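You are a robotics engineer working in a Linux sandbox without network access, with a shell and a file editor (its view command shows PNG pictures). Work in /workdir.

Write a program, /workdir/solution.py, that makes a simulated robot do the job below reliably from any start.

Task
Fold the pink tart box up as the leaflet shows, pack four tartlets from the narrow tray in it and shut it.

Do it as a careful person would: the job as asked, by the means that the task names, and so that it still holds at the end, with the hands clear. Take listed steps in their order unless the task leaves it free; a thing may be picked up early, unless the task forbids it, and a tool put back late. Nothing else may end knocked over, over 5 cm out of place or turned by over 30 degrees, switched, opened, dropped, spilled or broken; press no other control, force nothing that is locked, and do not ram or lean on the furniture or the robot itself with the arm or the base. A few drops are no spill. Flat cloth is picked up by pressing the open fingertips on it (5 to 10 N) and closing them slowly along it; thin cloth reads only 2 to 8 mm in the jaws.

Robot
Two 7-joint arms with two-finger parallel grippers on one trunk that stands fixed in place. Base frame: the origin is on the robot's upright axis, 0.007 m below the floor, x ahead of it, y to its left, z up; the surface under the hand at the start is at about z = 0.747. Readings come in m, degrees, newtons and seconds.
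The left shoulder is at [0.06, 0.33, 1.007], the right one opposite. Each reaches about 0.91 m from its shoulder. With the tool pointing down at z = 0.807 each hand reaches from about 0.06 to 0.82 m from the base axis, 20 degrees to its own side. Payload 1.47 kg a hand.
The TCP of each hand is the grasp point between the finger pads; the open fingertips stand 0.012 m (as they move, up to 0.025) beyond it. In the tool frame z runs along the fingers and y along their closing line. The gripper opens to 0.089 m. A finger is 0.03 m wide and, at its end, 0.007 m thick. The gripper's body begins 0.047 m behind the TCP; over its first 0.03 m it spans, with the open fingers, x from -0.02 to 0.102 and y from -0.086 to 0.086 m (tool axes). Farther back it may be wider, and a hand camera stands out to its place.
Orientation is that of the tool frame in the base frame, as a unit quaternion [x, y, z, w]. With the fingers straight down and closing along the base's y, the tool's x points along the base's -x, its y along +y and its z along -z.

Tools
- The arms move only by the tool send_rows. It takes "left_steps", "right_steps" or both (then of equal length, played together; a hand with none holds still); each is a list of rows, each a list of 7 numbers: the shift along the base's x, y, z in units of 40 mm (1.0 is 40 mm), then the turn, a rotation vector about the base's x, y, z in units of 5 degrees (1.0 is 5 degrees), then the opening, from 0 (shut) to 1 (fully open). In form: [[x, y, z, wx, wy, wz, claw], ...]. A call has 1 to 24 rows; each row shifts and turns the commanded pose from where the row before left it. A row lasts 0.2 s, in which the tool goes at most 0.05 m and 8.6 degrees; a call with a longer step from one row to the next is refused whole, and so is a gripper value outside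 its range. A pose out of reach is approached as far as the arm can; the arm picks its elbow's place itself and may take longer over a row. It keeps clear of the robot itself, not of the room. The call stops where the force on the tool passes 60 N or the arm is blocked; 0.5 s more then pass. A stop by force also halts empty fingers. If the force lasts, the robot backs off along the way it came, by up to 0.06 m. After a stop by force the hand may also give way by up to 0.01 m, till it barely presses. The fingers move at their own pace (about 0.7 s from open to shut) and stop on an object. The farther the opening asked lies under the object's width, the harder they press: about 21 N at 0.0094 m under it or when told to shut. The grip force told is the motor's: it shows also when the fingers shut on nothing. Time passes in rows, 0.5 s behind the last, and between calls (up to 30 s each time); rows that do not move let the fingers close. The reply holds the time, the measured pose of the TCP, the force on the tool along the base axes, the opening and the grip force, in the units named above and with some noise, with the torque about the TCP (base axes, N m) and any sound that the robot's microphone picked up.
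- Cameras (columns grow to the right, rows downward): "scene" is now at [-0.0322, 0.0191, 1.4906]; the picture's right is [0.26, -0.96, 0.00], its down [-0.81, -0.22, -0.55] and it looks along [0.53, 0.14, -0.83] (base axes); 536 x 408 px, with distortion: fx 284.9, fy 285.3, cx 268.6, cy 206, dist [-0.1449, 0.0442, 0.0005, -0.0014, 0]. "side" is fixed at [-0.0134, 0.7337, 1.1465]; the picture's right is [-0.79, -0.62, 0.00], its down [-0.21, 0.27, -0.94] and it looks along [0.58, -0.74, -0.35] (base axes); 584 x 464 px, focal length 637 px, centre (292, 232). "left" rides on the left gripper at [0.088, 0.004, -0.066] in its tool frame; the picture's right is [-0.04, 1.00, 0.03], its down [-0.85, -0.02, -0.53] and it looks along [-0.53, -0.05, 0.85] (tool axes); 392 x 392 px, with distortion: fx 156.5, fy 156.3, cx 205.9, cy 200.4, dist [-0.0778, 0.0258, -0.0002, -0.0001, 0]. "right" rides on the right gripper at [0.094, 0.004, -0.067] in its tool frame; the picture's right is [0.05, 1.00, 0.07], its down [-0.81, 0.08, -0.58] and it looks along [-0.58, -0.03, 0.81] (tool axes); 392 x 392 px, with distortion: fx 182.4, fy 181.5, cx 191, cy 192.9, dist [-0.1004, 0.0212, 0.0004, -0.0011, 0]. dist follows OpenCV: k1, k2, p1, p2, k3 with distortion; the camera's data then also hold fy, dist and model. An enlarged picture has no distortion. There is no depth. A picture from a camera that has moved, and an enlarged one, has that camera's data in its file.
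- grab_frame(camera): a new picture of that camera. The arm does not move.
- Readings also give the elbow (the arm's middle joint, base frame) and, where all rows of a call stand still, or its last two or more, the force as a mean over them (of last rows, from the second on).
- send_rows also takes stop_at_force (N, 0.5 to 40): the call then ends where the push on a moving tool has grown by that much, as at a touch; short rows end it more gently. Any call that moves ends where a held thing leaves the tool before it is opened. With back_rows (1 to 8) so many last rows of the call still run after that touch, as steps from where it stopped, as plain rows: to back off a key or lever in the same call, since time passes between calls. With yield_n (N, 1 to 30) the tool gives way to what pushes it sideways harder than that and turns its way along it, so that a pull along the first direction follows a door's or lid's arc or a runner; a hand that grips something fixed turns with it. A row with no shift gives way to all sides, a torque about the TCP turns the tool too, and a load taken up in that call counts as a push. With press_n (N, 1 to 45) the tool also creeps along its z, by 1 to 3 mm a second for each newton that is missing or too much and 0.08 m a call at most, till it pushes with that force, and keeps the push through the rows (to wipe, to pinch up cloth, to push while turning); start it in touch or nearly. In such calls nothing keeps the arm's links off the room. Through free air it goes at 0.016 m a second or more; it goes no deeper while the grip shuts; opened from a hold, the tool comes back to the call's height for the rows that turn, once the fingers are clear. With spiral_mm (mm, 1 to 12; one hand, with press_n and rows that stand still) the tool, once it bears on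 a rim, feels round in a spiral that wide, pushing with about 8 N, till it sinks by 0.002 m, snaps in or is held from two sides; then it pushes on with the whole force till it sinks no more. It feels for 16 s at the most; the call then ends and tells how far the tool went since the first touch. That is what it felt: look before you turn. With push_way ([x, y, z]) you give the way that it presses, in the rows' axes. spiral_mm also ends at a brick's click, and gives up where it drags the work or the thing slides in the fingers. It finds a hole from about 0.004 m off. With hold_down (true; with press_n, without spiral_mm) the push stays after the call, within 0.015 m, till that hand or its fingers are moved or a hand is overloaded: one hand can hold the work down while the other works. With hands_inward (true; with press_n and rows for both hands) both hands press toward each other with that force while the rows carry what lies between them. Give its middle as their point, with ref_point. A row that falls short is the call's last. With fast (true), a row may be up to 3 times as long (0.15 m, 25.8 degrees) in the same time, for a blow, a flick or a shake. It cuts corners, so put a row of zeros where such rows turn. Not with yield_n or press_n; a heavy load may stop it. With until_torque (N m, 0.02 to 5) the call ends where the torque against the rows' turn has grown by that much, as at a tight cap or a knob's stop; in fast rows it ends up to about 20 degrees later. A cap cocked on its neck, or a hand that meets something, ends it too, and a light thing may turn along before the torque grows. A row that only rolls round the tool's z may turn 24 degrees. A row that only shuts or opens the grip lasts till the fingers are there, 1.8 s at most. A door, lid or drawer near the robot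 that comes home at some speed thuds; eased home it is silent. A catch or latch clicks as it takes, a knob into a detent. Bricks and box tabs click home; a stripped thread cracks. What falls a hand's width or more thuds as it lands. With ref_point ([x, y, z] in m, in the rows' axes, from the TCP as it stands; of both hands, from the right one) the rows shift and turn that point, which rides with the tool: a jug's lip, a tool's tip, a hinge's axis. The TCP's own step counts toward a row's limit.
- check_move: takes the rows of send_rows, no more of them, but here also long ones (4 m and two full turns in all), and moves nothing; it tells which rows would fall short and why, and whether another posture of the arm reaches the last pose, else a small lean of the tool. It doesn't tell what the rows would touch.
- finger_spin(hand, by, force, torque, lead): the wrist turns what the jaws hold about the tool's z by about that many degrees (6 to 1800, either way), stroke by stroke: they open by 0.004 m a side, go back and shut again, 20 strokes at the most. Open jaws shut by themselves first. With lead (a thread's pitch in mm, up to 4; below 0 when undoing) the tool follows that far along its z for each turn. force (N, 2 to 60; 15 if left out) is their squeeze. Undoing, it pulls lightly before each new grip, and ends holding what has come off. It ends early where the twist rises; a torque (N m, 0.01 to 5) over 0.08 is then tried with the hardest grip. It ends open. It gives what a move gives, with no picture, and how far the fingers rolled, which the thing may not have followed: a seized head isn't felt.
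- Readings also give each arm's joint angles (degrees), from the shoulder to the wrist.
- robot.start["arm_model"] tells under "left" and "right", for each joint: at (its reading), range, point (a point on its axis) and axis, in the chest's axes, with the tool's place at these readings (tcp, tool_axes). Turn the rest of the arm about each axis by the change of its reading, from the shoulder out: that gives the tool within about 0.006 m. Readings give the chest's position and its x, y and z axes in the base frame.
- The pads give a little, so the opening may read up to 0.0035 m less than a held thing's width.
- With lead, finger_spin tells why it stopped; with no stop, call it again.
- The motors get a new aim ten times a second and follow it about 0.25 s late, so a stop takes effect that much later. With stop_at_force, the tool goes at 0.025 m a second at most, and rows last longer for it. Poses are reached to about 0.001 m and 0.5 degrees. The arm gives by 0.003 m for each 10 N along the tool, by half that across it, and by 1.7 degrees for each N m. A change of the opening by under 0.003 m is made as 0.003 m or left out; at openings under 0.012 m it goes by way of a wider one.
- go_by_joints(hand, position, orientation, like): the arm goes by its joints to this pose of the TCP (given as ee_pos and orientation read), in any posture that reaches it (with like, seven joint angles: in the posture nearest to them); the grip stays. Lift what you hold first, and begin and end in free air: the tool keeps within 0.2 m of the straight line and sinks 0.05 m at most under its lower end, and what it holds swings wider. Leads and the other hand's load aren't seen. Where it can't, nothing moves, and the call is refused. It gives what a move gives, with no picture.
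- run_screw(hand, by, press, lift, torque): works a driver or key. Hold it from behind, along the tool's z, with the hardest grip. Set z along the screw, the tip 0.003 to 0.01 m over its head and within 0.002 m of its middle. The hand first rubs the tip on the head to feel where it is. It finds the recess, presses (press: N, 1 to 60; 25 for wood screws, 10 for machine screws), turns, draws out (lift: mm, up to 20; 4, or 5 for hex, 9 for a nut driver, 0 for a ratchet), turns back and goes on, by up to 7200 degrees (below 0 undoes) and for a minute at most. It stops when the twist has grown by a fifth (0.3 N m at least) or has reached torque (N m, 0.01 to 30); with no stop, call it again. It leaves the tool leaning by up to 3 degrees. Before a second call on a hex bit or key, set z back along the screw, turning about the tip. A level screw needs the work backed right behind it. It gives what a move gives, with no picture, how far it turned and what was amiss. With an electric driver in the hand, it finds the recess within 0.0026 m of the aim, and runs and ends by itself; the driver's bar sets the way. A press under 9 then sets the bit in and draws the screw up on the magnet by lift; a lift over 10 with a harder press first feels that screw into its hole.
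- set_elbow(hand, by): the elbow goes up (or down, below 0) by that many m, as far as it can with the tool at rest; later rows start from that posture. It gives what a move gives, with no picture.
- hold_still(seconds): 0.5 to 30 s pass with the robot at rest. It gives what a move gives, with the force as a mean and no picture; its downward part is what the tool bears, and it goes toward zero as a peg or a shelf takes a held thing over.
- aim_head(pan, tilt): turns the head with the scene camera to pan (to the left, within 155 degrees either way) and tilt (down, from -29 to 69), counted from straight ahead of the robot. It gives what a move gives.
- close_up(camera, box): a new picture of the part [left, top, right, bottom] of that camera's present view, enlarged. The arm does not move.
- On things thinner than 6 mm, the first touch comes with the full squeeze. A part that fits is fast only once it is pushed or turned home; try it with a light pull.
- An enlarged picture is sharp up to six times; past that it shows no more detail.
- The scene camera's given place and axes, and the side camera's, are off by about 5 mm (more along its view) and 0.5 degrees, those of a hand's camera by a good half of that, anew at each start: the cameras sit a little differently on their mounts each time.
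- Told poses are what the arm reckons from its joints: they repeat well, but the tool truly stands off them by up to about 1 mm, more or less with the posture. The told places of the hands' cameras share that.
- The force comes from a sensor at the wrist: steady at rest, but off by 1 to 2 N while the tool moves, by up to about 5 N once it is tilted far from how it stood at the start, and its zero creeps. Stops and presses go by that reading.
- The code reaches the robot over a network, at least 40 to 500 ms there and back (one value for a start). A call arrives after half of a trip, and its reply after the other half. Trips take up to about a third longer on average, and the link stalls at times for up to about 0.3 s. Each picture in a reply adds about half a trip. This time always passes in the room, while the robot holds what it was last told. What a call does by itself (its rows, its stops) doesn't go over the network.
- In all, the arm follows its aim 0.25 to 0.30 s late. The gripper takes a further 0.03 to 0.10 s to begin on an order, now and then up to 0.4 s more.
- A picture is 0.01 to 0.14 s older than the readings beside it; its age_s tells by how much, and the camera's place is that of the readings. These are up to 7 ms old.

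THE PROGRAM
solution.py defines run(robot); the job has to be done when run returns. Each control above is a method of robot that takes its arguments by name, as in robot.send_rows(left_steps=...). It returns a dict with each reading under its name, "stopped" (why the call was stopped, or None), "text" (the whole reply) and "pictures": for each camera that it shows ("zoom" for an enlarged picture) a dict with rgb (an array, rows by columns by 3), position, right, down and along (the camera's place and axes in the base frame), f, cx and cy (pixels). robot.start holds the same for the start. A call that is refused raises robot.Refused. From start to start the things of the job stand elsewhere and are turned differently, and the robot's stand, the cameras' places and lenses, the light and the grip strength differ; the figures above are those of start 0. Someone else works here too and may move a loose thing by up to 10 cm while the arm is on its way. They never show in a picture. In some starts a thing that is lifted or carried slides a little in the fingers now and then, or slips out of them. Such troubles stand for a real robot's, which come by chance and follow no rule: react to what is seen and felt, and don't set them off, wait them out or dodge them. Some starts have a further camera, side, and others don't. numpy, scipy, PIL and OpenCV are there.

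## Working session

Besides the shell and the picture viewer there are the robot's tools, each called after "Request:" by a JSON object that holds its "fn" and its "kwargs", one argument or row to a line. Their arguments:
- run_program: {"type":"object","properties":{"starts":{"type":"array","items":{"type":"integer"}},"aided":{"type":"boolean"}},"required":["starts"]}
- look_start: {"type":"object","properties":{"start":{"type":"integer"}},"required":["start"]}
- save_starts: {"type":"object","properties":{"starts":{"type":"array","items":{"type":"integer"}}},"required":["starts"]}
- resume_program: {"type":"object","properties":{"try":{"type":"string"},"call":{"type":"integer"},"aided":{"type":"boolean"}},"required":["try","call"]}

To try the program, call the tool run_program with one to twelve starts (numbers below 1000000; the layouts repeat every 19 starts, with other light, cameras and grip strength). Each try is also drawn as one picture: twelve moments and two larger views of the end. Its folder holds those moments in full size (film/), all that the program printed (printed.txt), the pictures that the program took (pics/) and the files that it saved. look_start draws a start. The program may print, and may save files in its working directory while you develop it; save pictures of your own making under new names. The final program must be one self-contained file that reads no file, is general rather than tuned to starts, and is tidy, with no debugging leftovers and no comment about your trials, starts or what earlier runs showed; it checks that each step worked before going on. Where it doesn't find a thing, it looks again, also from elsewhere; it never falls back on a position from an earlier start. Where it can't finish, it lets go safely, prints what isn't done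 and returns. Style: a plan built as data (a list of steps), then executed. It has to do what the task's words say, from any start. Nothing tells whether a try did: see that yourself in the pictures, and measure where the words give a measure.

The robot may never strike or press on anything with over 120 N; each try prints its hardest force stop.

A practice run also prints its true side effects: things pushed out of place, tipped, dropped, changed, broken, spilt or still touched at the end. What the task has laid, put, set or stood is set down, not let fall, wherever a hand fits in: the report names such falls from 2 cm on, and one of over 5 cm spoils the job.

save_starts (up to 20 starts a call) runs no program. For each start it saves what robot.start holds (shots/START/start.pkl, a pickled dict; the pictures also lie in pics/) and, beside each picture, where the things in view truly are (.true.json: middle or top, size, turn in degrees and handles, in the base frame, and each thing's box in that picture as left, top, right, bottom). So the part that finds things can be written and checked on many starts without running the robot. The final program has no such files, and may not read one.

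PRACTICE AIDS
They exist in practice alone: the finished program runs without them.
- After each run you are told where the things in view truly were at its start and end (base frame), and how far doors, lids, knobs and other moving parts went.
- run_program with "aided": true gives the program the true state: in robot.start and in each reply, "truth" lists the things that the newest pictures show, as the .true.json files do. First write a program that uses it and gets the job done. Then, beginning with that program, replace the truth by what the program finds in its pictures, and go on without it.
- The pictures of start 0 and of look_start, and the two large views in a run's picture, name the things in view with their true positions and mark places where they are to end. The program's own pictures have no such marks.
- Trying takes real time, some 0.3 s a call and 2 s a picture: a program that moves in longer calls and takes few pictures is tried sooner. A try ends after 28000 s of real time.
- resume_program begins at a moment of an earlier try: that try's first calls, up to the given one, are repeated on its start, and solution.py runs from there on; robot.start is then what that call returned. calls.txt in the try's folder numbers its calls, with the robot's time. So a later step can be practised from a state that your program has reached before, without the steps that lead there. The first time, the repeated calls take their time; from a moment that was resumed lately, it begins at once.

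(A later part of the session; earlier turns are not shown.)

```bash
cd /workdir && ls && wc -l src/*.py
```

```text
all.sh
build.py
cl.sh
dev
ed.py
last.sh
mont.py
pics
runs
shots
solution.py
src
start0
tr.py
v
   77 src/a_head.py
  104 src/b_box.py
  114 src/c_arm.py
  256 src/d_motion.py
  188 src/e1_view.py
  132 src/e2_eyes.py
  212 src/f_strokes.py
  268 src/g_job.py
   17 src/h_plan.py
 1368 total
```

```bash
cd /workdir && cat src/a_head.py src/b_box.py
```

```text
"""Fold the pink tart box, pack four tartlets in it and shut it.

Lengths are in mm, angles in degrees, forces in N; poses are 4 x 4 matrices.
"""
import re
from collections import namedtuple
from itertools import product

import cv2
import numpy as np
from scipy.spatial.transform import Rotation


class Trouble(Exception):
    """A step did not go as it should."""


class NoWay(Trouble):
    """The arms cannot get there."""


class Moved(Trouble):
    """A thing is no longer where the motion was planned for."""


class Slipped(Trouble):
    """What the jaws held has left them."""


# ---------------------------------------------------------------- geometry

def vec(*values):
    return np.array(values, float)


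def unit(v):
    return np.asarray(v, float) / np.linalg.norm(v, axis=-1, keepdims=True)


def shift(x=0.0, y=0.0, z=0.0):
    pose = np.eye(4)
    pose[:3, 3] = x, y, z
    return pose


def turn(x=0.0, y=0.0, z=0.0):
    """The pose that turns by this rotation vector."""
    pose = np.eye(4)
    pose[:3, :3] = cv2.Rodrigues(np.radians(vec(x, y, z)))[0]
    return pose


def place(pose, points):
    return np.asarray(points, float) @ pose[:3, :3].T + pose[:3, 3]


def between(a, b):
    """The shift and the rotation vector that lead from pose a to pose b."""
    turned = Rotation.from_matrix(b[..., :3, :3] @ np.swapaxes(a[..., :3, :3], -1, -2))
    return b[..., :3, 3] - a[..., :3, 3], turned.as_rotvec(degrees=True)


def sin(angle):
    return np.sin(np.radians(angle))


def cos(angle):
    return np.cos(np.radians(angle))


def heading(v):
    return np.degrees(np.arctan2(v[1], v[0]))


UP = vec(0, 0, 1)


# ---------------------------------------------------------------- the box

CARD = 1.6
HALF_X, HALF_Y, WALL, LID = 86.0, 89.5, 54.8, 171.2

# A panel's frame lies on its crease: x runs outward over the panel, y along the crease,
# z out of its inner face. The base has x toward the robot and y toward the lid.
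Panel = namedtuple("Panel", "parent crease outline")


def _panel(parent, x, y, facing, outline, mirror=1):
    return Panel(parent, shift(x, y) @ turn(z=facing),
                 np.array([(u, mirror * v, 0.0) for u, v in outline[::mirror]]))


def _taper(length, root, end=None):
    end = end or root
    return [(0, -root), (length, -end), (length, end), (0, root)]


_EAR = [(0, 2.3), (59.3, 2.3), (59.3, 42.5), (39.3, 52.8), (0, 52.8)]
_WING = [(0, 4.7), (9.5, 6.7), (19.5, 12.7), (29, 23.2), (38.5, 38.2), (47.5, 56.7),
         (47.5, 149.7), (0, 167.7)]
PANELS = {
    "base": _panel(None, 0, 0, 0, [(-HALF_X, -HALF_Y), (HALF_X, -HALF_Y),
                                   (HALF_X, HALF_Y), (-HALF_X, HALF_Y)]),
    "near side": _panel("base", HALF_X, 0, 0, _taper(54, 87.7)),
    "far side": _panel("base", -HALF_X, 0, 180, _taper(54, 87.7)),
    "near front ear": _panel("near side", 0, -87.7, -90, _EAR),
    "near back ear": _panel("near side", 0, 87.7, 90, _EAR, -1),
    "far front ear": _panel("far side", 0, 87.7, 90, _EAR, -1),
    "far back ear": _panel("far side", 0, -87.7, -90, _EAR),
    "front wall": _panel("base", 0, -HALF_Y, -90, _taper(WALL, 87)),
    "wall top": _panel("front wall", WALL, 0, 0, _taper(4.5, 84)),
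    "inner wall": _panel("wall top", 4.5, 0, 0, _taper(52, 84, 81)),
    "back wall": _panel("base", 0, HALF_Y, 90, _taper(WALL, 86)),
    "lid": _panel("back wall", WALL, 0, 0, _taper(LID, 82.5)),
    "near wing": _panel("lid", 0, -82.5, -90, _WING),
    "far wing": _panel("lid", 0, 82.5, 90, _WING, -1),
    "flap": _panel("lid", LID, 0, 0, _taper(48, 78.5, 66.7)),
}
CREASES = list(PANELS)[1:]


def length(panel):
    return PANELS[panel].outline[:, 0].max()


class Box:
    """Where the box lies (the middle of the base's card) and how far each crease is folded."""

    def __init__(self, middle, yaw):
        self.middle, self.yaw = np.array(middle, float), yaw
        self.angle = dict.fromkeys(PANELS, 0.0)

    def crease(self, panel):
        """The frame that the panel would have if it were not folded."""
        parent, crease, _ = PANELS[panel]
        if parent is None:
            return shift(*self.middle) @ turn(z=self.yaw)
        return self.frame(parent) @ crease

    def frame(self, panel="base"):
        return self.crease(panel) @ turn(y=-self.angle[panel])

    def frames(self):
        frames = {"base": self.frame()}
        for panel, (parent, crease, _) in list(PANELS.items())[1:]:
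            frames[panel] = frames[parent] @ crease @ turn(y=-self.angle[panel])
        return np.array(list(frames.values()))

    def outline(self, panel):
        return place(self.frame(panel), PANELS[panel].outline)

    def folded(self, angles):
        """The same box with some creases at other angles."""
        box = Box(self.middle, self.yaw)
        box.angle = {**self.angle, **angles}
        return box

    def changed(self, by):
        """The box after a change of its middle, its yaw and the angles of all creases."""
        box = self.folded({panel: self.angle[panel] + more for panel, more in zip(CREASES, by[4:])})
        box.middle, box.yaw = self.middle + by[:3], self.yaw + by[3]
        return box

    def distance(self, other):
        return np.linalg.norm(self.outline("base") - other.outline("base"), axis=1).max()

    def laid_open(self):
        return self.folded({"back wall": 0.0, "lid": 0.0})

    def raised_points(self):
        """Points all over the card that stands up from the table."""
        points = []
        for panel in PANELS:
            corners = self.outline(panel)
            for a, b in zip(corners, np.roll(corners, 1, axis=0)):
                points.extend(np.linspace(a, b, int(np.linalg.norm(a - b) / 25) + 1, endpoint=False))
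        points.extend(place(self.frame("lid"), list(product((30, 70, 110, 145), (-45, 0, 45), [0]))))
        points = np.array(points)
        return points[points[:, 2] > self.middle[2] + 8]
```

```bash
cd /workdir && cat src/c_arm.py src/d_motion.py
```

```text
# ---------------------------------------------------------------- the arms

OPEN = 88.7
PAD = 15.0      # half the width of a finger
THICK = 6.0     # a finger's thickness at its end

FAST, SLOW, SINK, CREEP = 45.0, 15.0, 11.0, 5.0     # mm per row
TABLE = 747.0   # roughly; it is measured before a hand goes down

# A waypoint: the tool's pose, the opening of the jaws and the pace that leads there.
# Once there, the hand may feel for a Push, and may wait.
Way = namedtuple("Way", "pose width pace push wait", defaults=(FAST, None, 0.0))

# The force to push with, how far it may be off, how far short of the waypoint the feeling
# begins, and whether the hand also gives way sideways.
Push = namedtuple("Push", "force slack short ease", defaults=(0.0, False))

# Fingers down, closing along x.
DOWN = np.array([[0, 1, 0, 0], [1, 0, 0, 0], [0, 0, -1, 0], [0, 0, 0, 1]], float)


def tip(width):
    """How far the fingertips stand beyond the TCP."""
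    return np.interp(width, [0, 20, 49, 70, OPEN], [24.8, 25.2, 23.2, 19.0, 12.0])


def moved(way, by):
    return way._replace(pose=shift(*by) @ way.pose)


def flipped(ways):
    """The same waypoints with the hand's camera on the other side."""
    return [way._replace(pose=way.pose @ turn(z=180)) for way in ways]


def hand_balls(width):
    """Balls (x, y, z, radius) that cover the hand; the last four cover the fingers."""
    knuckle, end = np.interp(width, [0, 45, OPEN], [34, 57, 68]), tip(width)
    balls = [(0, 0, z, 47) for z in (-262, -225, -185, -148)]
    balls += [(89, 0, -80, 27), (55, 0, -100, 20), (-38, 0, -99, 26), (0, 0, -68, 24)]
    for y, z, radius in ((20, -105, 37), (30, -68, 24), (knuckle, end - 60 - width / 11, 19),
                         (width / 2 + 10, end - 42, 16), (width / 2 + 4, end - 14, 14)):
        balls += [(0, y, z, radius), (0, -y, z, radius)]
    return np.array(balls, float)


def gap(balls, others):
    """The least distance between two sets of balls."""
    a, b = balls[..., :3], others[..., :3]
    square = ((a * a).sum(-1)[..., :, None] + (b * b).sum(-1)[..., None, :]
              - 2 * a @ np.swapaxes(b, -1, -2))
    apart = np.sqrt(np.maximum(square, 0)) - balls[..., :, None, 3] - others[..., None, :, 3]
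    return apart.min(axis=(-1, -2), initial=1e3)


class Arm:
    """Kinematics of one arm, for many postures at once."""

    def __init__(self, model, chest):
        self.zero = np.array(model["at"], float)
        self.points = 1000 * (np.array(model["point"]) + chest)
        self.axes = unit(model["axis"])
        self.cross = np.cross(np.eye(3), self.axes[:, None, :])
        self.tool = shift(*1000 * (np.array(model["tcp"]) + chest))
        self.tool[:3, :3] = Rotation.from_matrix(np.array(model["tool_axes"]).T).as_matrix()
        # Elbow and wrist stay short of folding onto the arm itself.
        self.low, self.high = np.array(model["range"], float).T
        self.low[[3, 5]] = 18, -70
        self.high[[3, 5]] = 168, 150

    def forward(self, joints):
        """The tool's pose, and a point on each joint's axis and its direction."""
        link = np.tile(np.eye(4), (len(joints), 1, 1))
        points, axes = [], []
        for point, axis, cross, by in zip(self.points, self.axes, self.cross, (joints - self.zero).T):
            points.append(link[:, :3, :3] @ point + link[:, :3, 3])
            axes.append(link[:, :3, :3] @ axis)
            step = np.tile(np.eye(4), (len(joints), 1, 1))
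            step[:, :3, :3] += sin(by)[:, None, None] * cross + (1 - cos(by))[:, None, None] * (cross @ cross)
            step[:, :3, 3] = point - step[:, :3, :3] @ point
            link = link @ step
        return link @ self.tool, np.stack(points, 1), np.stack(axes, 1)

    def solve(self, joints, goal, rounds):
        """Reach the goal with the least joint motion; gives the joints and how far they miss."""
        for left in range(rounds, -1, -1):
            tool, points, axes = self.forward(joints)
            by, about = between(tool, goal)
            miss = np.hstack([by / 200, np.radians(about)])
            size = np.linalg.norm(miss, axis=1, keepdims=True)
            if not left or size.max() < 1e-3:
                return joints, 200 * size[:, 0]
            rates = np.concatenate([np.cross(axes, tool[:, None, :3, 3] - points) / 200, axes], 2)
            pull = np.linalg.solve(np.swapaxes(rates, 1, 2) @ rates + 1e-3 * np.eye(6),
                                   (miss / np.maximum(1, size / 0.25))[..., None])
            joints = joints + np.degrees(rates @ pull)[..., 0]

    def slack(self, joints):
        return np.minimum(joints - self.low, self.high - joints).min(axis=-1)

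    def balls(self, joints, width):
        """Balls that cover the arm and its hand."""
        tool, points, axes = self.forward(joints)
        shoulder, upper, elbow, wrist = (points[:, i] for i in (1, 2, 3, 5))
        parts = [(shoulder - 160 * UP, 75), (shoulder, 90), ((shoulder + upper) / 2, 70),
                 (upper, 70), (elbow, 90), (wrist, 62)]
        forearm = axes[:, 4] * np.sign((self.points[3] - self.points[5]) @ self.axes[4])
        parts += [(wrist + back * forearm, 68) for back in (60, 130, 200, 265)]
        arm = np.stack([np.column_stack([at, np.full(len(at), radius)]) for at, radius in parts], 1)
        hand = np.tile(hand_balls(width), (len(joints), 1, 1))
        hand[..., :3] = hand[..., :3] @ np.swapaxes(tool[:, :3, :3], 1, 2) + tool[:, None, :3, 3]
        return np.concatenate([arm, hand], 1)


class Hand:
    """Moves one hand along waypoints."""

    def __init__(self, rig, name):
        self.rig, self.name = rig, name
        self.side = 1 if name == "left" else -1
        self.arm = Arm(rig.reply["arm_model"][name], np.round(rig.reply["chest position"], 3))
        self.way = Way(self.pose, self.width)
        self.tare = self.force
        self.laden = False

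    def reading(self, name):
        return np.array(self.rig.reply[f"{self.name}_{name}"], float)

    @property
    def pose(self):
        pose = shift(*1000 * self.reading("ee_pos"))
        pose[:3, :3] = Rotation.from_quat(self.reading("orientation")).as_matrix()
        return pose

    @property
    def width(self):
        return float(1000 * self.reading("gripper_width"))

    @property
    def joints(self):
        return self.reading("joint angles")

    @property
    def force(self):
        return self.reading("ft_force")

    @property
    def balls(self):
        return self.arm.balls(self.joints[None], self.width)[0]

    def command(self, control, **arguments):
        stopped = self.rig.call(control, **arguments)["stopped"]
        if stopped:
            self.way = Way(self.pose, self.way.width)
            raise (Slipped if "left the tool" in stopped else Trouble)(f"the {self.name} hand {stopped}")

    def go(self, ways):
        """Pass through the waypoints in straight lines."""
        track = [self.way]
        for way in ways:
            last = track[-1]
            by, about = between(last.pose, way.pose)
            count = int(np.ceil(max(np.linalg.norm(by) / way.pace, np.linalg.norm(about) / 7.5,
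                                    abs(way.width - last.width) / 2 / way.pace, 1)))
            if way.pose[2, 3] < self.rig.table + 80:
                count = max(count, int(np.ceil(-by[2] / SINK)))
            for part in np.linspace(0, 1, count + 1)[1:]:
                pose = turn(*part * about) @ last.pose
                pose[:3, 3] = last.pose[:3, 3] + part * by
                track.append(Way(pose, last.width + part * (way.width - last.width)))
        track = track[1:]
        while track:
            chunk, track = track[:24], track[24:]
            rows = [[*(between(a.pose, b.pose) / vec([40], [5])).ravel(), np.clip(b.width / OPEN, 0, 1)]
                    for a, b in zip([self.way] + chunk, chunk)]
            self.way = chunk[-1]
            try:
                self.command("send_rows", **{f"{self.name}_steps": np.array(rows).tolist()})
            except Slipped as slip:
                # Fingers that were only pressed apart read as a grip, and as a slip afterwards.
                if self.laden:
                    raise
                track = chunk[int(re.search(r"row (\d+)|$", str(slip)).group(1) or len(chunk)) - 1:] + track
                return self.go(track)

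    def swing(self, pose, joints):
        """Go to a pose by the joints."""
        self.command("go_by_joints", hand=self.name, position=(pose[:3, 3] / 1000).tolist(),
                     orientation=Rotation.from_matrix(pose[:3, :3]).as_quat().tolist(),
                     like=joints.tolist())
        self.way = Way(pose, self.way.width)

    def feel(self, push):
        """Creep on, or back, until the fingers push as hard as asked."""
        along, begin = unit(push.force), self.pose[:3, 3]
        give, step = vec(0.75, 0.75, 0.5), np.zeros(3)
        for _ in range(25):
            missing = push.force + self.force - self.tare
            if not push.ease:
                missing = along * (missing @ along)
            if np.linalg.norm(missing) < push.slack:
                return
            if (self.pose[:3, 3] - begin) @ along > 2 * push.short + 6:
                break
            if missing @ step < 0:
                give *= 0.6
            step = missing * give
            self.go([moved(self.way, step / max(1, np.linalg.norm(step) / 3))])
        raise Trouble(f"the {self.name} hand did not feel what it should touch")

    def grip_gently(self):
        """Close the jaws step by step on something soft; gives the opening that holds it."""
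        touched = False
        for width in np.arange(59, 36, -3.1):
            self.go([self.way._replace(width=width)] * 2)
            log("grip", round(width, 1), round(self.width, 1), self.reading("finger_force"))  #DEV
            if touched or self.reading("finger_force") > 2.5:
                return width
            touched = self.reading("finger_force") > 0.7
        raise Trouble(f"the {self.name} hand found nothing to grip")

    def perform(self, ways):
        """Do a stroke; what a push finds out about the place carries over to the rest of it."""
        self.tare = self.force
        found, batch = np.zeros(3), []
        for way in ways:
            way = moved(way, found)
            if way.push:
                self.go(batch + [moved(way, -way.push.short * unit(way.push.force))])
                self.feel(way.push)
                found, batch = found + (self.way.pose - way.pose)[:3, 3], []
            else:
                batch.append(way)
            if way.wait:
                self.go(batch)
                self.rig.call("hold_still", seconds=way.wait)
                batch = []
        self.go(batch)
        return found


# One way to do a stroke: its maker, which way round the hand is, and the arm along it.
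Option = namedtuple("Option", "cost make flip ways joints balls")


def ways_of(make, flip):
    return flipped(make()) if flip else make()


def crowding(room):
    return np.where(room < 0, np.inf, np.maximum(0, 25 - room) / 5)


class Rig:
    """The robot, with what it needs to keep its arms clear of the room and of each other."""

    def __init__(self, robot):
        self.robot, self.reply = robot, robot.start
        self.left, self.right = self.hands = Hand(self, "left"), Hand(self, "right")
        self.table = TABLE
        self.wall = min(-510.0, (self.right.balls @ (0, 1, 0, -1)).min() - 12)      # free at least this far right
        self.things = self.card = np.zeros((0, 4))
        self.holder = None      # the hand that pins the box down
        self.heard = ""

    def call(self, control, **arguments):
        self.reply = getattr(self.robot, control)(**arguments)
        self.heard += "".join(re.findall(r"heard:.*", self.reply["text"]))
        return self.reply

    def other(self, hand):
        return self.right if hand is self.left else self.left

    def room(self, balls):
        """How far the balls keep from the table, the things on it, the wall and the mast."""
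        x, y, z, radius = np.moveaxis(balls[..., 2:, :], -1, 0)
        planes = np.minimum(np.minimum(z - self.table, y - self.wall), np.hypot(x + 60, y) - 90) - radius
        return np.minimum(planes.min(axis=-1), gap(balls[..., 2:, :], self.things))

    def options(self, hand, makers):
        """The postures in which the hand can do one of these strokes, best first."""
        strokes = [(make, flip, ways_of(make, flip)) for make in makers for flip in (False, True)]
        seeds = [hand.joints] + [(j1, -10, j3, 120, j5, 70, 0) for j1, j3, j5
                                 in product((-20, 30, 80), (-50, 0, 50), (-70, 0, 70))]
        index = np.repeat(np.arange(len(strokes)), len(seeds))
        poses = np.array([[way.pose for way in ways] for _, _, ways in strokes])
        joints, _ = hand.arm.solve(np.tile(seeds, (len(strokes), 1)), poses[index, 0], 60)
        joints = first = (joints + 180) % 360 - 180
        cost = (0.3 * (index // 2) + np.abs(joints - hand.joints).max(axis=1) / 150
                + (joints[:, 2] / 70) ** 2 + (joints[:, 4] / 140) ** 2)
        worst, balls = np.zeros(len(index)), []
        for step in range(poses.shape[1]):
            joints, miss = hand.arm.solve(joints, poses[index, step], 12)
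            balls.append(hand.arm.balls(joints, strokes[0][2][step].width))
            strain = crowding(hand.arm.slack(joints) - 5) + crowding(self.room(balls[-1][:, :-4]))
            worst = np.maximum(worst, np.where(miss > 1, np.inf, strain))
        cost, balls = cost + worst, np.stack(balls, 1)
        options = []
        for i in np.argsort(cost)[:np.isfinite(cost).sum()]:
            if not any(o.ways is strokes[index[i]][2] and np.abs(o.joints - first[i]).max() < 25
                       for o in options):
                options.append(Option(cost[i], *strokes[index[i]], first[i], balls[i]))
        return options

    def route(self, hand, option):
        """A free way to the start of a stroke: straight out, over by the joints, straight in."""
        others = self.other(hand).balls

        def room(joints):
            balls = hand.arm.balls(joints, OPEN)
            return np.minimum(self.room(balls), gap(balls, np.vstack([others, self.card])))

        def exits(joints, pose):
            found = []
            for back, out, up in ((0, 0, 0), (0, 0, 60), (0, 90, 40), (60, 90, 110),
                                  (0, 180, 110), (60, 180, 220), (80, 280, 160)):
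                by, track = vec(-back, hand.side * out, up), [joints[None]]
                for part in np.linspace(0, 1, 7)[1:]:
                    reached, miss = hand.arm.solve(track[-1], shift(*part * by) @ pose, 6)
                    track.append(reached)
                rooms = room(np.vstack(track))
                if miss[0] < 1 and hand.arm.slack(reached)[0] > 3 and rooms.min() > min(10, rooms[0] - 3):
                    found.append((np.linalg.norm(by), shift(*by) @ pose, reached[0]))
            return found

        pairs = product(exits(hand.joints, hand.way.pose), exits(option.joints, option.ways[0].pose))
        for (_, out, before), (_, over, after) in sorted(pairs, key=lambda pair: pair[0][0] + pair[1][0]):
            track = np.linspace(before, after, int(np.abs(after - before).max() / 4) + 6)
            path = hand.arm.forward(track)[0][:, :3, 3]
            stray = np.linalg.norm(path - np.linspace(path[0], path[-1], len(path)), axis=1).max()
            sag, rooms = path[[0, -1], 2].min() - path[:, 2].min(), room(track)
            if rooms.min() > np.clip(rooms[[0, -1]].min() - 1, 3, 15) and stray < 150 and sag < 35:
                return out, over, after
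        return None

    def travel(self, hand, option):
        """Bring the hand to the start of a stroke, if there is a free way."""
        route = self.route(hand, option)
        if route is None:
            return False
        out, over, joints = route
        if not np.allclose(out, hand.way.pose):
            hand.go([Way(out, hand.way.width)])
        try:
            hand.swing(over, joints)
        except self.robot.Refused:
            return False
        first = option.ways[0]
        if not np.allclose(over, first.pose) or first.width != hand.way.width:
            hand.go([first])
        return True

    def reach(self, hand, options):
        """Bring the hand to the start of the best stroke it can get to, if need be by way of parking."""
        for parked in (None, hand, self.other(hand)):
            if parked and parked is not self.holder:
                self.park(parked)
            for option in options[:8]:
                if self.travel(hand, option):
                    return option
        raise NoWay(f"the {hand.name} hand finds no free way")

    def park(self, hand):
        """Lift the hand out of the way, to its own side."""
        spot = shift(330, 340 if hand is self.left else -300, self.table + 290)
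        if np.linalg.norm((hand.way.pose - spot)[:3, 3]) > 20:
            makers = [lambda yaw=yaw: [Way(spot @ turn(z=yaw) @ DOWN, hand.way.width)] for yaw in (0, 90)]
            any(self.travel(hand, option) for option in self.options(hand, makers)[:12])
```

```bash
cd /workdir && cat src/e1_view.py src/e2_eyes.py
```

```text
# ---------------------------------------------------------------- pictures

def sample(image, pixels, outside=np.nan):
    """The picture's values at a table of (column, row) places."""
    return cv2.remap(image, pixels.astype(np.float32), None, cv2.INTER_LINEAR, borderValue=(outside,) * 3)


class View:
    """A picture, the camera that took it, and the balls round the arms that may hide things."""

    def __init__(self, picture, camera, balls):
        self.rgb, self.camera, self.balls = picture["rgb"], camera, balls
        self.told = shift(*1000 * np.array(picture["position"]))
        axes = np.column_stack([picture[axis] for axis in ("right", "down", "along")])
        self.told[:3, :3] = Rotation.from_matrix(axes).as_matrix()
        self.pose = self.told
        self.focal = vec(picture["f"], picture.get("fy", picture["f"]))
        self.centre = vec(picture["cx"], picture["cy"]) - 0.5
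        self.size = vec(*self.rgb.shape[1::-1])
        self.distortion = vec(*picture.get("dist", np.zeros(5)))
        red, green, blue = cv2.split(cv2.GaussianBlur(self.rgb.astype(np.float32), (0, 0), 0.7))
        self.pink = (red - green) / (red + green + 25)
        self.yellow = (np.minimum(red, green) - blue) / (green + blue + 25)

    def correct(self, error):
        """Allow for the shift and turn by which the camera sits off its told place."""
        self.pose = self.told @ shift(*error[:3]) @ turn(*error[3:])
        return self

    def project(self, points):
        local = (points - self.pose[:3, 3]) @ self.pose[:3, :3]
        x, y = np.moveaxis(np.clip(local[..., :2] / np.maximum(local[..., 2:], 1), -20, 20), -1, 0)
        k1, k2, p1, p2, k3 = self.distortion
        square = np.minimum(x * x + y * y, 4)
        radial = 1 + square * (k1 + square * (k2 + square * k3)) + 2 * (p1 * y + p2 * x)
        return self.centre + self.focal * np.stack([x * radial + p2 * square, y * radial + p1 * square], -1)

    def rays(self, pixels):
        matrix = np.array([[self.focal[0], 0, self.centre[0]], [0, self.focal[1], self.centre[1]], [0, 0, 1]])
        flat = cv2.undistortPoints(np.reshape(pixels, (-1, 1, 2)).astype(float), matrix, self.distortion)[:, 0]
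        return unit(np.column_stack([flat, np.ones(len(flat))]) @ self.pose[:3, :3].T)

    def scale(self, points):
        """Pixels per mm at these points."""
        return self.focal[0] / np.maximum((points - self.pose[:3, 3]) @ self.pose[:3, 2], 1)

    def sees(self, points):
        """Which points lie in the picture with no arm in front of them."""
        pixels, rays = self.project(points), points - self.pose[:3, 3]
        seen = ((pixels > 3) & (pixels < self.size - 4)).all(axis=-1)
        distance = np.linalg.norm(rays, axis=-1)
        for centre, radius in zip(self.balls[:, :3] - self.pose[:3, 3], self.balls[:, 3]):
            tangent = centre @ centre - (radius + 3) ** 2
            if tangent > 0:
                seen &= (rays @ centre < np.sqrt(tangent) * distance) | (distance ** 2 < tangent)
        return seen

    def silhouette(self, box):
        mask = np.zeros(self.rgb.shape[:2], np.uint8)
        pixels = np.round(16 * self.project(RIM.points(box))).astype(np.int32)
        for panel in range(len(PANELS)):
            cv2.fillPoly(mask, [pixels[RIM.panel == panel]], 1, shift=4)
        return mask.astype(np.float32)


class Rim:
    """Points along the edges of all panels, each with the direction of its edge."""

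    def __init__(self):
        rows = [(index, *(a + part * (b - a)), *unit(b - a))
                for index, (_, _, corners) in enumerate(PANELS.values())
                for a, b in zip(corners, np.roll(corners, -1, axis=0))
                for part in np.linspace(0, 1, int(np.linalg.norm(b - a) / 8) + 1, endpoint=False)]
        panel, self.at, self.along = np.split(np.array(rows), [1, 4], axis=1)
        self.panel = panel[:, 0].astype(int)

    def points(self, box, offset=0.0):
        frames = box.frames()[self.panel]
        return np.einsum("nij,nj->ni", frames[:, :3, :3], self.at + offset) + frames[:, :3, 3]


RIM = Rim()
CELL = 3.0      # mm per cell of a map of the table


def table_map(height, cell=CELL):
    """A grid of points over all that the robot can reach."""
    x, y = np.mgrid[50:1000:cell, -850:850:cell]
    return np.stack([x, y, np.full_like(x, height)], -1)


def search_box(view, box, yaws):
    """Slide the box's outline over the table to where it best covers what is pink."""
    grid = table_map(box.middle[2])
    pixels, seen = view.project(grid), view.sees(grid)
    pink = sample(view.pink, pixels, 0)
    votes = (np.clip((pink - np.median(pink[seen])) / 0.07 - 1, -1, 1) * seen).astype(np.float32)
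    found = []
    for yaw in yaws:
        turned = box.changed(vec(0, 0, 0, yaw - box.yaw))
        shape = sample(view.silhouette(turned), pixels, 0)
        left, top, wide, high = cv2.boundingRect((shape > 0.5).astype(np.uint8))
        if wide:
            scores = cv2.matchTemplate(votes, shape[top:top + high, left:left + wide], cv2.TM_CCORR)
            _, score, _, (column, row) = cv2.minMaxLoc(scores)
            found.append((score, shape.sum(), turned.changed(CELL * vec(row - top, column - left, 0, 0))))
    score, area, best = max(found, key=lambda entry: entry[0], default=(0, 1, None))
    return best if score > 0.3 * area else None


def find_edges(view, box, reach):
    """Where pink ends near the box's outline: which points of the rim, on which face, and where."""
    frames = box.frames()
    facing = np.sign(((view.pose[:3, 3] - frames[:, :3, 3]) * frames[:, :3, 2]).sum(axis=1))
    face = np.outer(facing[RIM.panel], UP * CARD / 2)
    points = RIM.points(box, face)
    pixels, scale = view.project(points), view.scale(points)
    normal = unit(view.project(RIM.points(box, face + RIM.along)) - pixels + 1e-9)[:, ::-1] * (1, -1)
    steps = np.linspace(-1, 1, 41) * (reach * scale + 2.5)[:, None]
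    lines = pixels[:, None] + steps[..., None] * normal[:, None]
    inside = sample(view.silhouette(box), lines, 0.5)
    outward = inside[:, :14].mean(axis=1) - inside[:, -14:].mean(axis=1)
    fall = np.sign(outward)[:, None] * (sample(view.pink, lines - 1.5 * normal[:, None])
                                        - sample(view.pink, lines + 1.5 * normal[:, None]))
    fall = np.nan_to_num(fall)
    peak = fall.argmax(axis=1)[:, None]
    height = np.take_along_axis(fall, peak, 1)
    weight = np.maximum(fall - height / 2, 1e-9) * (np.abs(steps - np.take_along_axis(steps, peak, 1)) < 3)
    found = pixels + normal * np.average(steps, axis=1, weights=weight)[:, None]
    outline = (np.abs(outward) > 0.9) & view.sees(points)
    use = outline & (height[:, 0] > 0.04)
    return use, face, found[use], normal[use] / np.hypot(0.5, 0.6 * scale[use, None]), outline.sum()


def fit_box(views, box, errors, information):
    """Adjust the box, and with it the cameras, until its outline lies on the edges in the pictures.

    The unknowns are the changes of the box and then of the cameras, as far as the information
    matrix of what was known before goes. Also gives the share of the outline that fits.
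    """
    def state(change):
        mounts = np.pad(change[4 + len(CREASES):], (0, errors.size))[:errors.size]
        return box.changed(change), errors + mounts.reshape(errors.shape)

    def misses(change, edges):
        box, errors = state(change)
        return np.concatenate([
            ((view.correct(errors[view.camera]).project(RIM.points(box, face)[use]) - found) * normal).sum(axis=1)
            for view, (use, face, found, normal, _) in zip(views, edges)])

    change = np.zeros(len(information))
    for reach in (20, 14, 9, 6, 4, 3, 3):
        now, mounts = state(change)
        edges = [find_edges(view.correct(mounts[view.camera]), now, reach) for view in views]
        miss = misses(change, edges)
        slopes = np.column_stack([(misses(change + step, edges) - miss) / 0.01
                                  for step in 0.01 * np.eye(len(change))])
        step = np.zeros(len(change))
        for _ in range(4):
            weighted = slopes.T / (1 + ((miss + slopes @ step) / (reach / 2)) ** 2) / 4
            gained = information + weighted @ slopes
            step = -np.linalg.solve(gained, weighted @ miss + information @ change)
        change += step
    share = (np.abs(misses(change, edges)) < 3).sum() / max(sum(edge[-1] for edge in edges), 30)
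    return *state(change), gained, share


def triangulate(views):
    """Points in space, from corners that are followed through three pictures of one moving camera."""
    greys = [cv2.cvtColor(view.rgb, cv2.COLOR_RGB2GRAY) for view in views]
    greys = [cv2.convertScaleAbs(grey, alpha=110 / grey.mean()) for grey in greys]
    corners = cv2.goodFeaturesToTrack(greys[1], 1200, 0.01, 4)
    if corners is None:
        return np.zeros((0, 3))
    ray, good, depths = views[1].rays(corners), True, []
    for grey, view in zip(greys[::2], views[::2]):
        there, tracked, _ = cv2.calcOpticalFlowPyrLK(greys[1], grey, corners, None, winSize=(11, 11))
        back, _, _ = cv2.calcOpticalFlowPyrLK(grey, greys[1], there, None, winSize=(11, 11))
        other, base = view.rays(there), (view.pose - views[1].pose)[:3, 3]
        crossing = np.cross(ray, other)
        depths.append((np.cross(base, other) * crossing).sum(axis=1) / ((crossing ** 2).sum(axis=1) + 1e-12))
        skew = view.focal[0] * np.abs((unit(np.cross(base, ray)) * other).sum(axis=1))
        good = good & (tracked[:, 0] > 0) & (np.linalg.norm(back - corners, axis=2)[:, 0] < 0.4) & (skew < 0.7)
    depth = np.mean(depths, axis=0)
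    points = views[1].pose[:3, 3] + depth[:, None] * ray
    return points[good & (np.ptp(depths, axis=0) < 0.04 * depth) & (depth < 900) & views[1].sees(points)]


def fill_boards(points, table):
    """The leaflets' boards show corners only where they are printed: fill them in down to the table."""
    chance, filled = np.random.default_rng(0), [points]
    points = points[points[:, 2] > table + 35]
    while len(points) >= 15:
        a, b, c = points[chance.integers(len(points), size=(3, 400))]
        normals = unit(np.cross(b - a, c - a) + 1e-9)
        close = np.abs(normals @ points.T - (normals * a).sum(axis=1)[:, None]) < 8
        close &= np.abs(normals[:, 2:] - 0.0) < 0.55
        on = close[close.sum(axis=1).argmax()]
        if on.sum() < 15:
            break
        board, points = points[on], points[~on]
        normal = np.linalg.svd(board - board.mean(axis=0))[2][2]
        board = board - np.outer((board - board.mean(axis=0)) @ normal, normal)
        level = unit(np.cross(UP, normal))
        slope = np.cross(normal, level)
        for side, height in product((-20, 0, 20), np.arange(table, board[:, 2].max() + 70, 35)):
            filled.append(board + side * level + np.outer(height - board[:, 2], slope / slope[2]))
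    points = np.vstack(filled)
    return points[np.unique(np.round(points / 20), axis=0, return_index=True)[1]]


def find_tartlets(view, table):
    """The middles of the round yellow tops that are of a tartlet's size."""
    grid = table_map(table + 22, CELL / 2)
    pixels, seen = view.project(grid), view.sees(grid)
    yellow = sample(view.yellow, pixels, 0)
    mask = ((yellow > np.median(yellow[seen]) + 0.22) & seen).astype(np.uint8)
    mask = cv2.morphologyEx(mask, cv2.MORPH_CLOSE, np.ones((5, 5)))
    inner = cv2.distanceTransform(mask, cv2.DIST_L2, 5) * CELL / 2
    count, cores = cv2.connectedComponents((inner > 15).astype(np.uint8))
    found = []
    for core in (cores == label for label in range(1, count)):
        middle, radius = grid[core].mean(axis=0), inner[core].max()
        if 17 < radius < 29 and np.linalg.norm(grid[core] - middle, axis=1).max() < radius - 7:
            found.append(middle)
    return np.reshape(found, (-1, 3))


class Eyes:
    """Finds things with the head's and the hands' cameras, and learns how these sit on their mounts."""

    CAMERAS = ("scene", "left", "right")

    def __init__(self, rig):
        self.rig = rig
        self.errors = np.zeros((3, 6))
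        # The covariance of the table's height and the cameras' errors.
        self.doubt = np.diag(vec(10, 5, 5, 8, 0.5, 0.5, 0.5, *[3, 3, 4, 0.3, 0.3, 0.3] * 2) ** 2)
        self.wide = None

    def view(self, camera, box=None):
        robot, index = self.rig.robot, self.CAMERAS.index(camera)
        picture = (robot.close_up(camera=camera, box=box)["pictures"]["zoom"] if box
                   else robot.grab_frame(camera=camera)["pictures"][camera])
        return View(picture, index, np.vstack([hand.balls for hand in self.rig.hands])).correct(self.errors[index])

    def aim(self, pan, tilt=55.0):
        self.rig.call("aim_head", pan=float(pan), tilt=tilt)
        self.wide = self.view("scene")

    def close_up(self, points, margin):
        """The head camera's enlarged picture of these points."""
        pixels, spare = self.wide.project(points), margin * self.wide.scale(points).mean()
        corners = np.clip([pixels.min(axis=0) - spare, pixels.max(axis=0) + spare], 0, self.wide.size)
        return self.view("scene", corners.astype(int).ravel().tolist() if np.ptp(corners, axis=0).min() > 30 else None)

    def find(self, box):
        """Turn the head until it has the box in view."""
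        for pan in (0, -40, 40):
            self.aim(pan)
            found = search_box(self.wide, box, range(0, 360, 4))
            if found:
                self.aim(heading(found.middle) / 2)
                return found
        raise Trouble("the box is nowhere to be seen")

    def follow(self, box, unsure=(), learn=False):
        """The box as new pictures show it; only the unsure creases may have other angles."""
        views = [self.close_up(RIM.points(box), 70), self.view("left"), self.view("right")]
        spread = vec(50, 50, 0.01, 20, *[8 if panel in unsure else 0.01 for panel in CREASES])
        information = np.diag(np.pad(spread ** -2, (0, self.errors.size * learn)))
        kept = np.ix_(*[np.r_[2, len(spread):len(information)]] * 2)
        if learn:
            information[kept] = np.linalg.inv(self.doubt)
        guesses, elsewhere = [box], search_box(views[0], box, box.yaw + np.arange(-40, 41, 4))
        if elsewhere and box.distance(elsewhere) > 10:
            guesses.append(elsewhere)
        fits = [fit_box(views, search_angles(views, guess, unsure), self.errors, information) for guess in guesses]
        box, errors, information, share = max(fits, key=lambda fit: fit[-1])
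        record(self, views, guesses[0], box, unsure, share)  #DEV
        if share < 0.45:
            raise Trouble("the box does not look as it should")
        if learn:
            self.errors, self.doubt = errors, np.linalg.inv(information)[kept]
        return box

    def touched(self, box, height):
        """Take in the height at which a finger felt the base."""
        gain = self.doubt[0] / (self.doubt[0, 0] + 0.1)
        change = gain * (height - CARD / 2 - box.middle[2])
        self.errors += change[1:].reshape(self.errors.shape)
        self.doubt -= np.outer(gain, self.doubt[0])
        return box.changed(vec(0, 0, change[0], 0))

    def scan(self, box):
        """Points on whatever else stands on the table, from each hand's camera as it moves sideways."""
        points = []
        for hand in self.rig.hands:
            views = [self.view(hand.name)]
            for _ in range(3):
                hand.go([moved(hand.way, (0, 25 * hand.side, 0))])
                self.rig.call("hold_still", seconds=0.5)
                views.append(self.view(hand.name))
            points += [triangulate(views[:3]), triangulate(views[1:])]
        points, table = np.vstack(points), box.middle[2]
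        off_card = np.linalg.norm(points[:, None, :2] - RIM.points(box)[:, :2], axis=2).min(axis=1) > 12
        return fill_boards(points[off_card & (points[:, 2] > table + 18)], table)

    def tartlets(self, hand=None):
        """The tartlets that a hand's camera shows, or else the head's."""
        if hand:
            return find_tartlets(self.view(hand.name), self.rig.table)
        area = np.array(list(product((250, 850), (-400, 450), [self.rig.table])))
        return find_tartlets(self.close_up(area, 0), self.rig.table)


def search_angles(views, box, panels):
    return box
```

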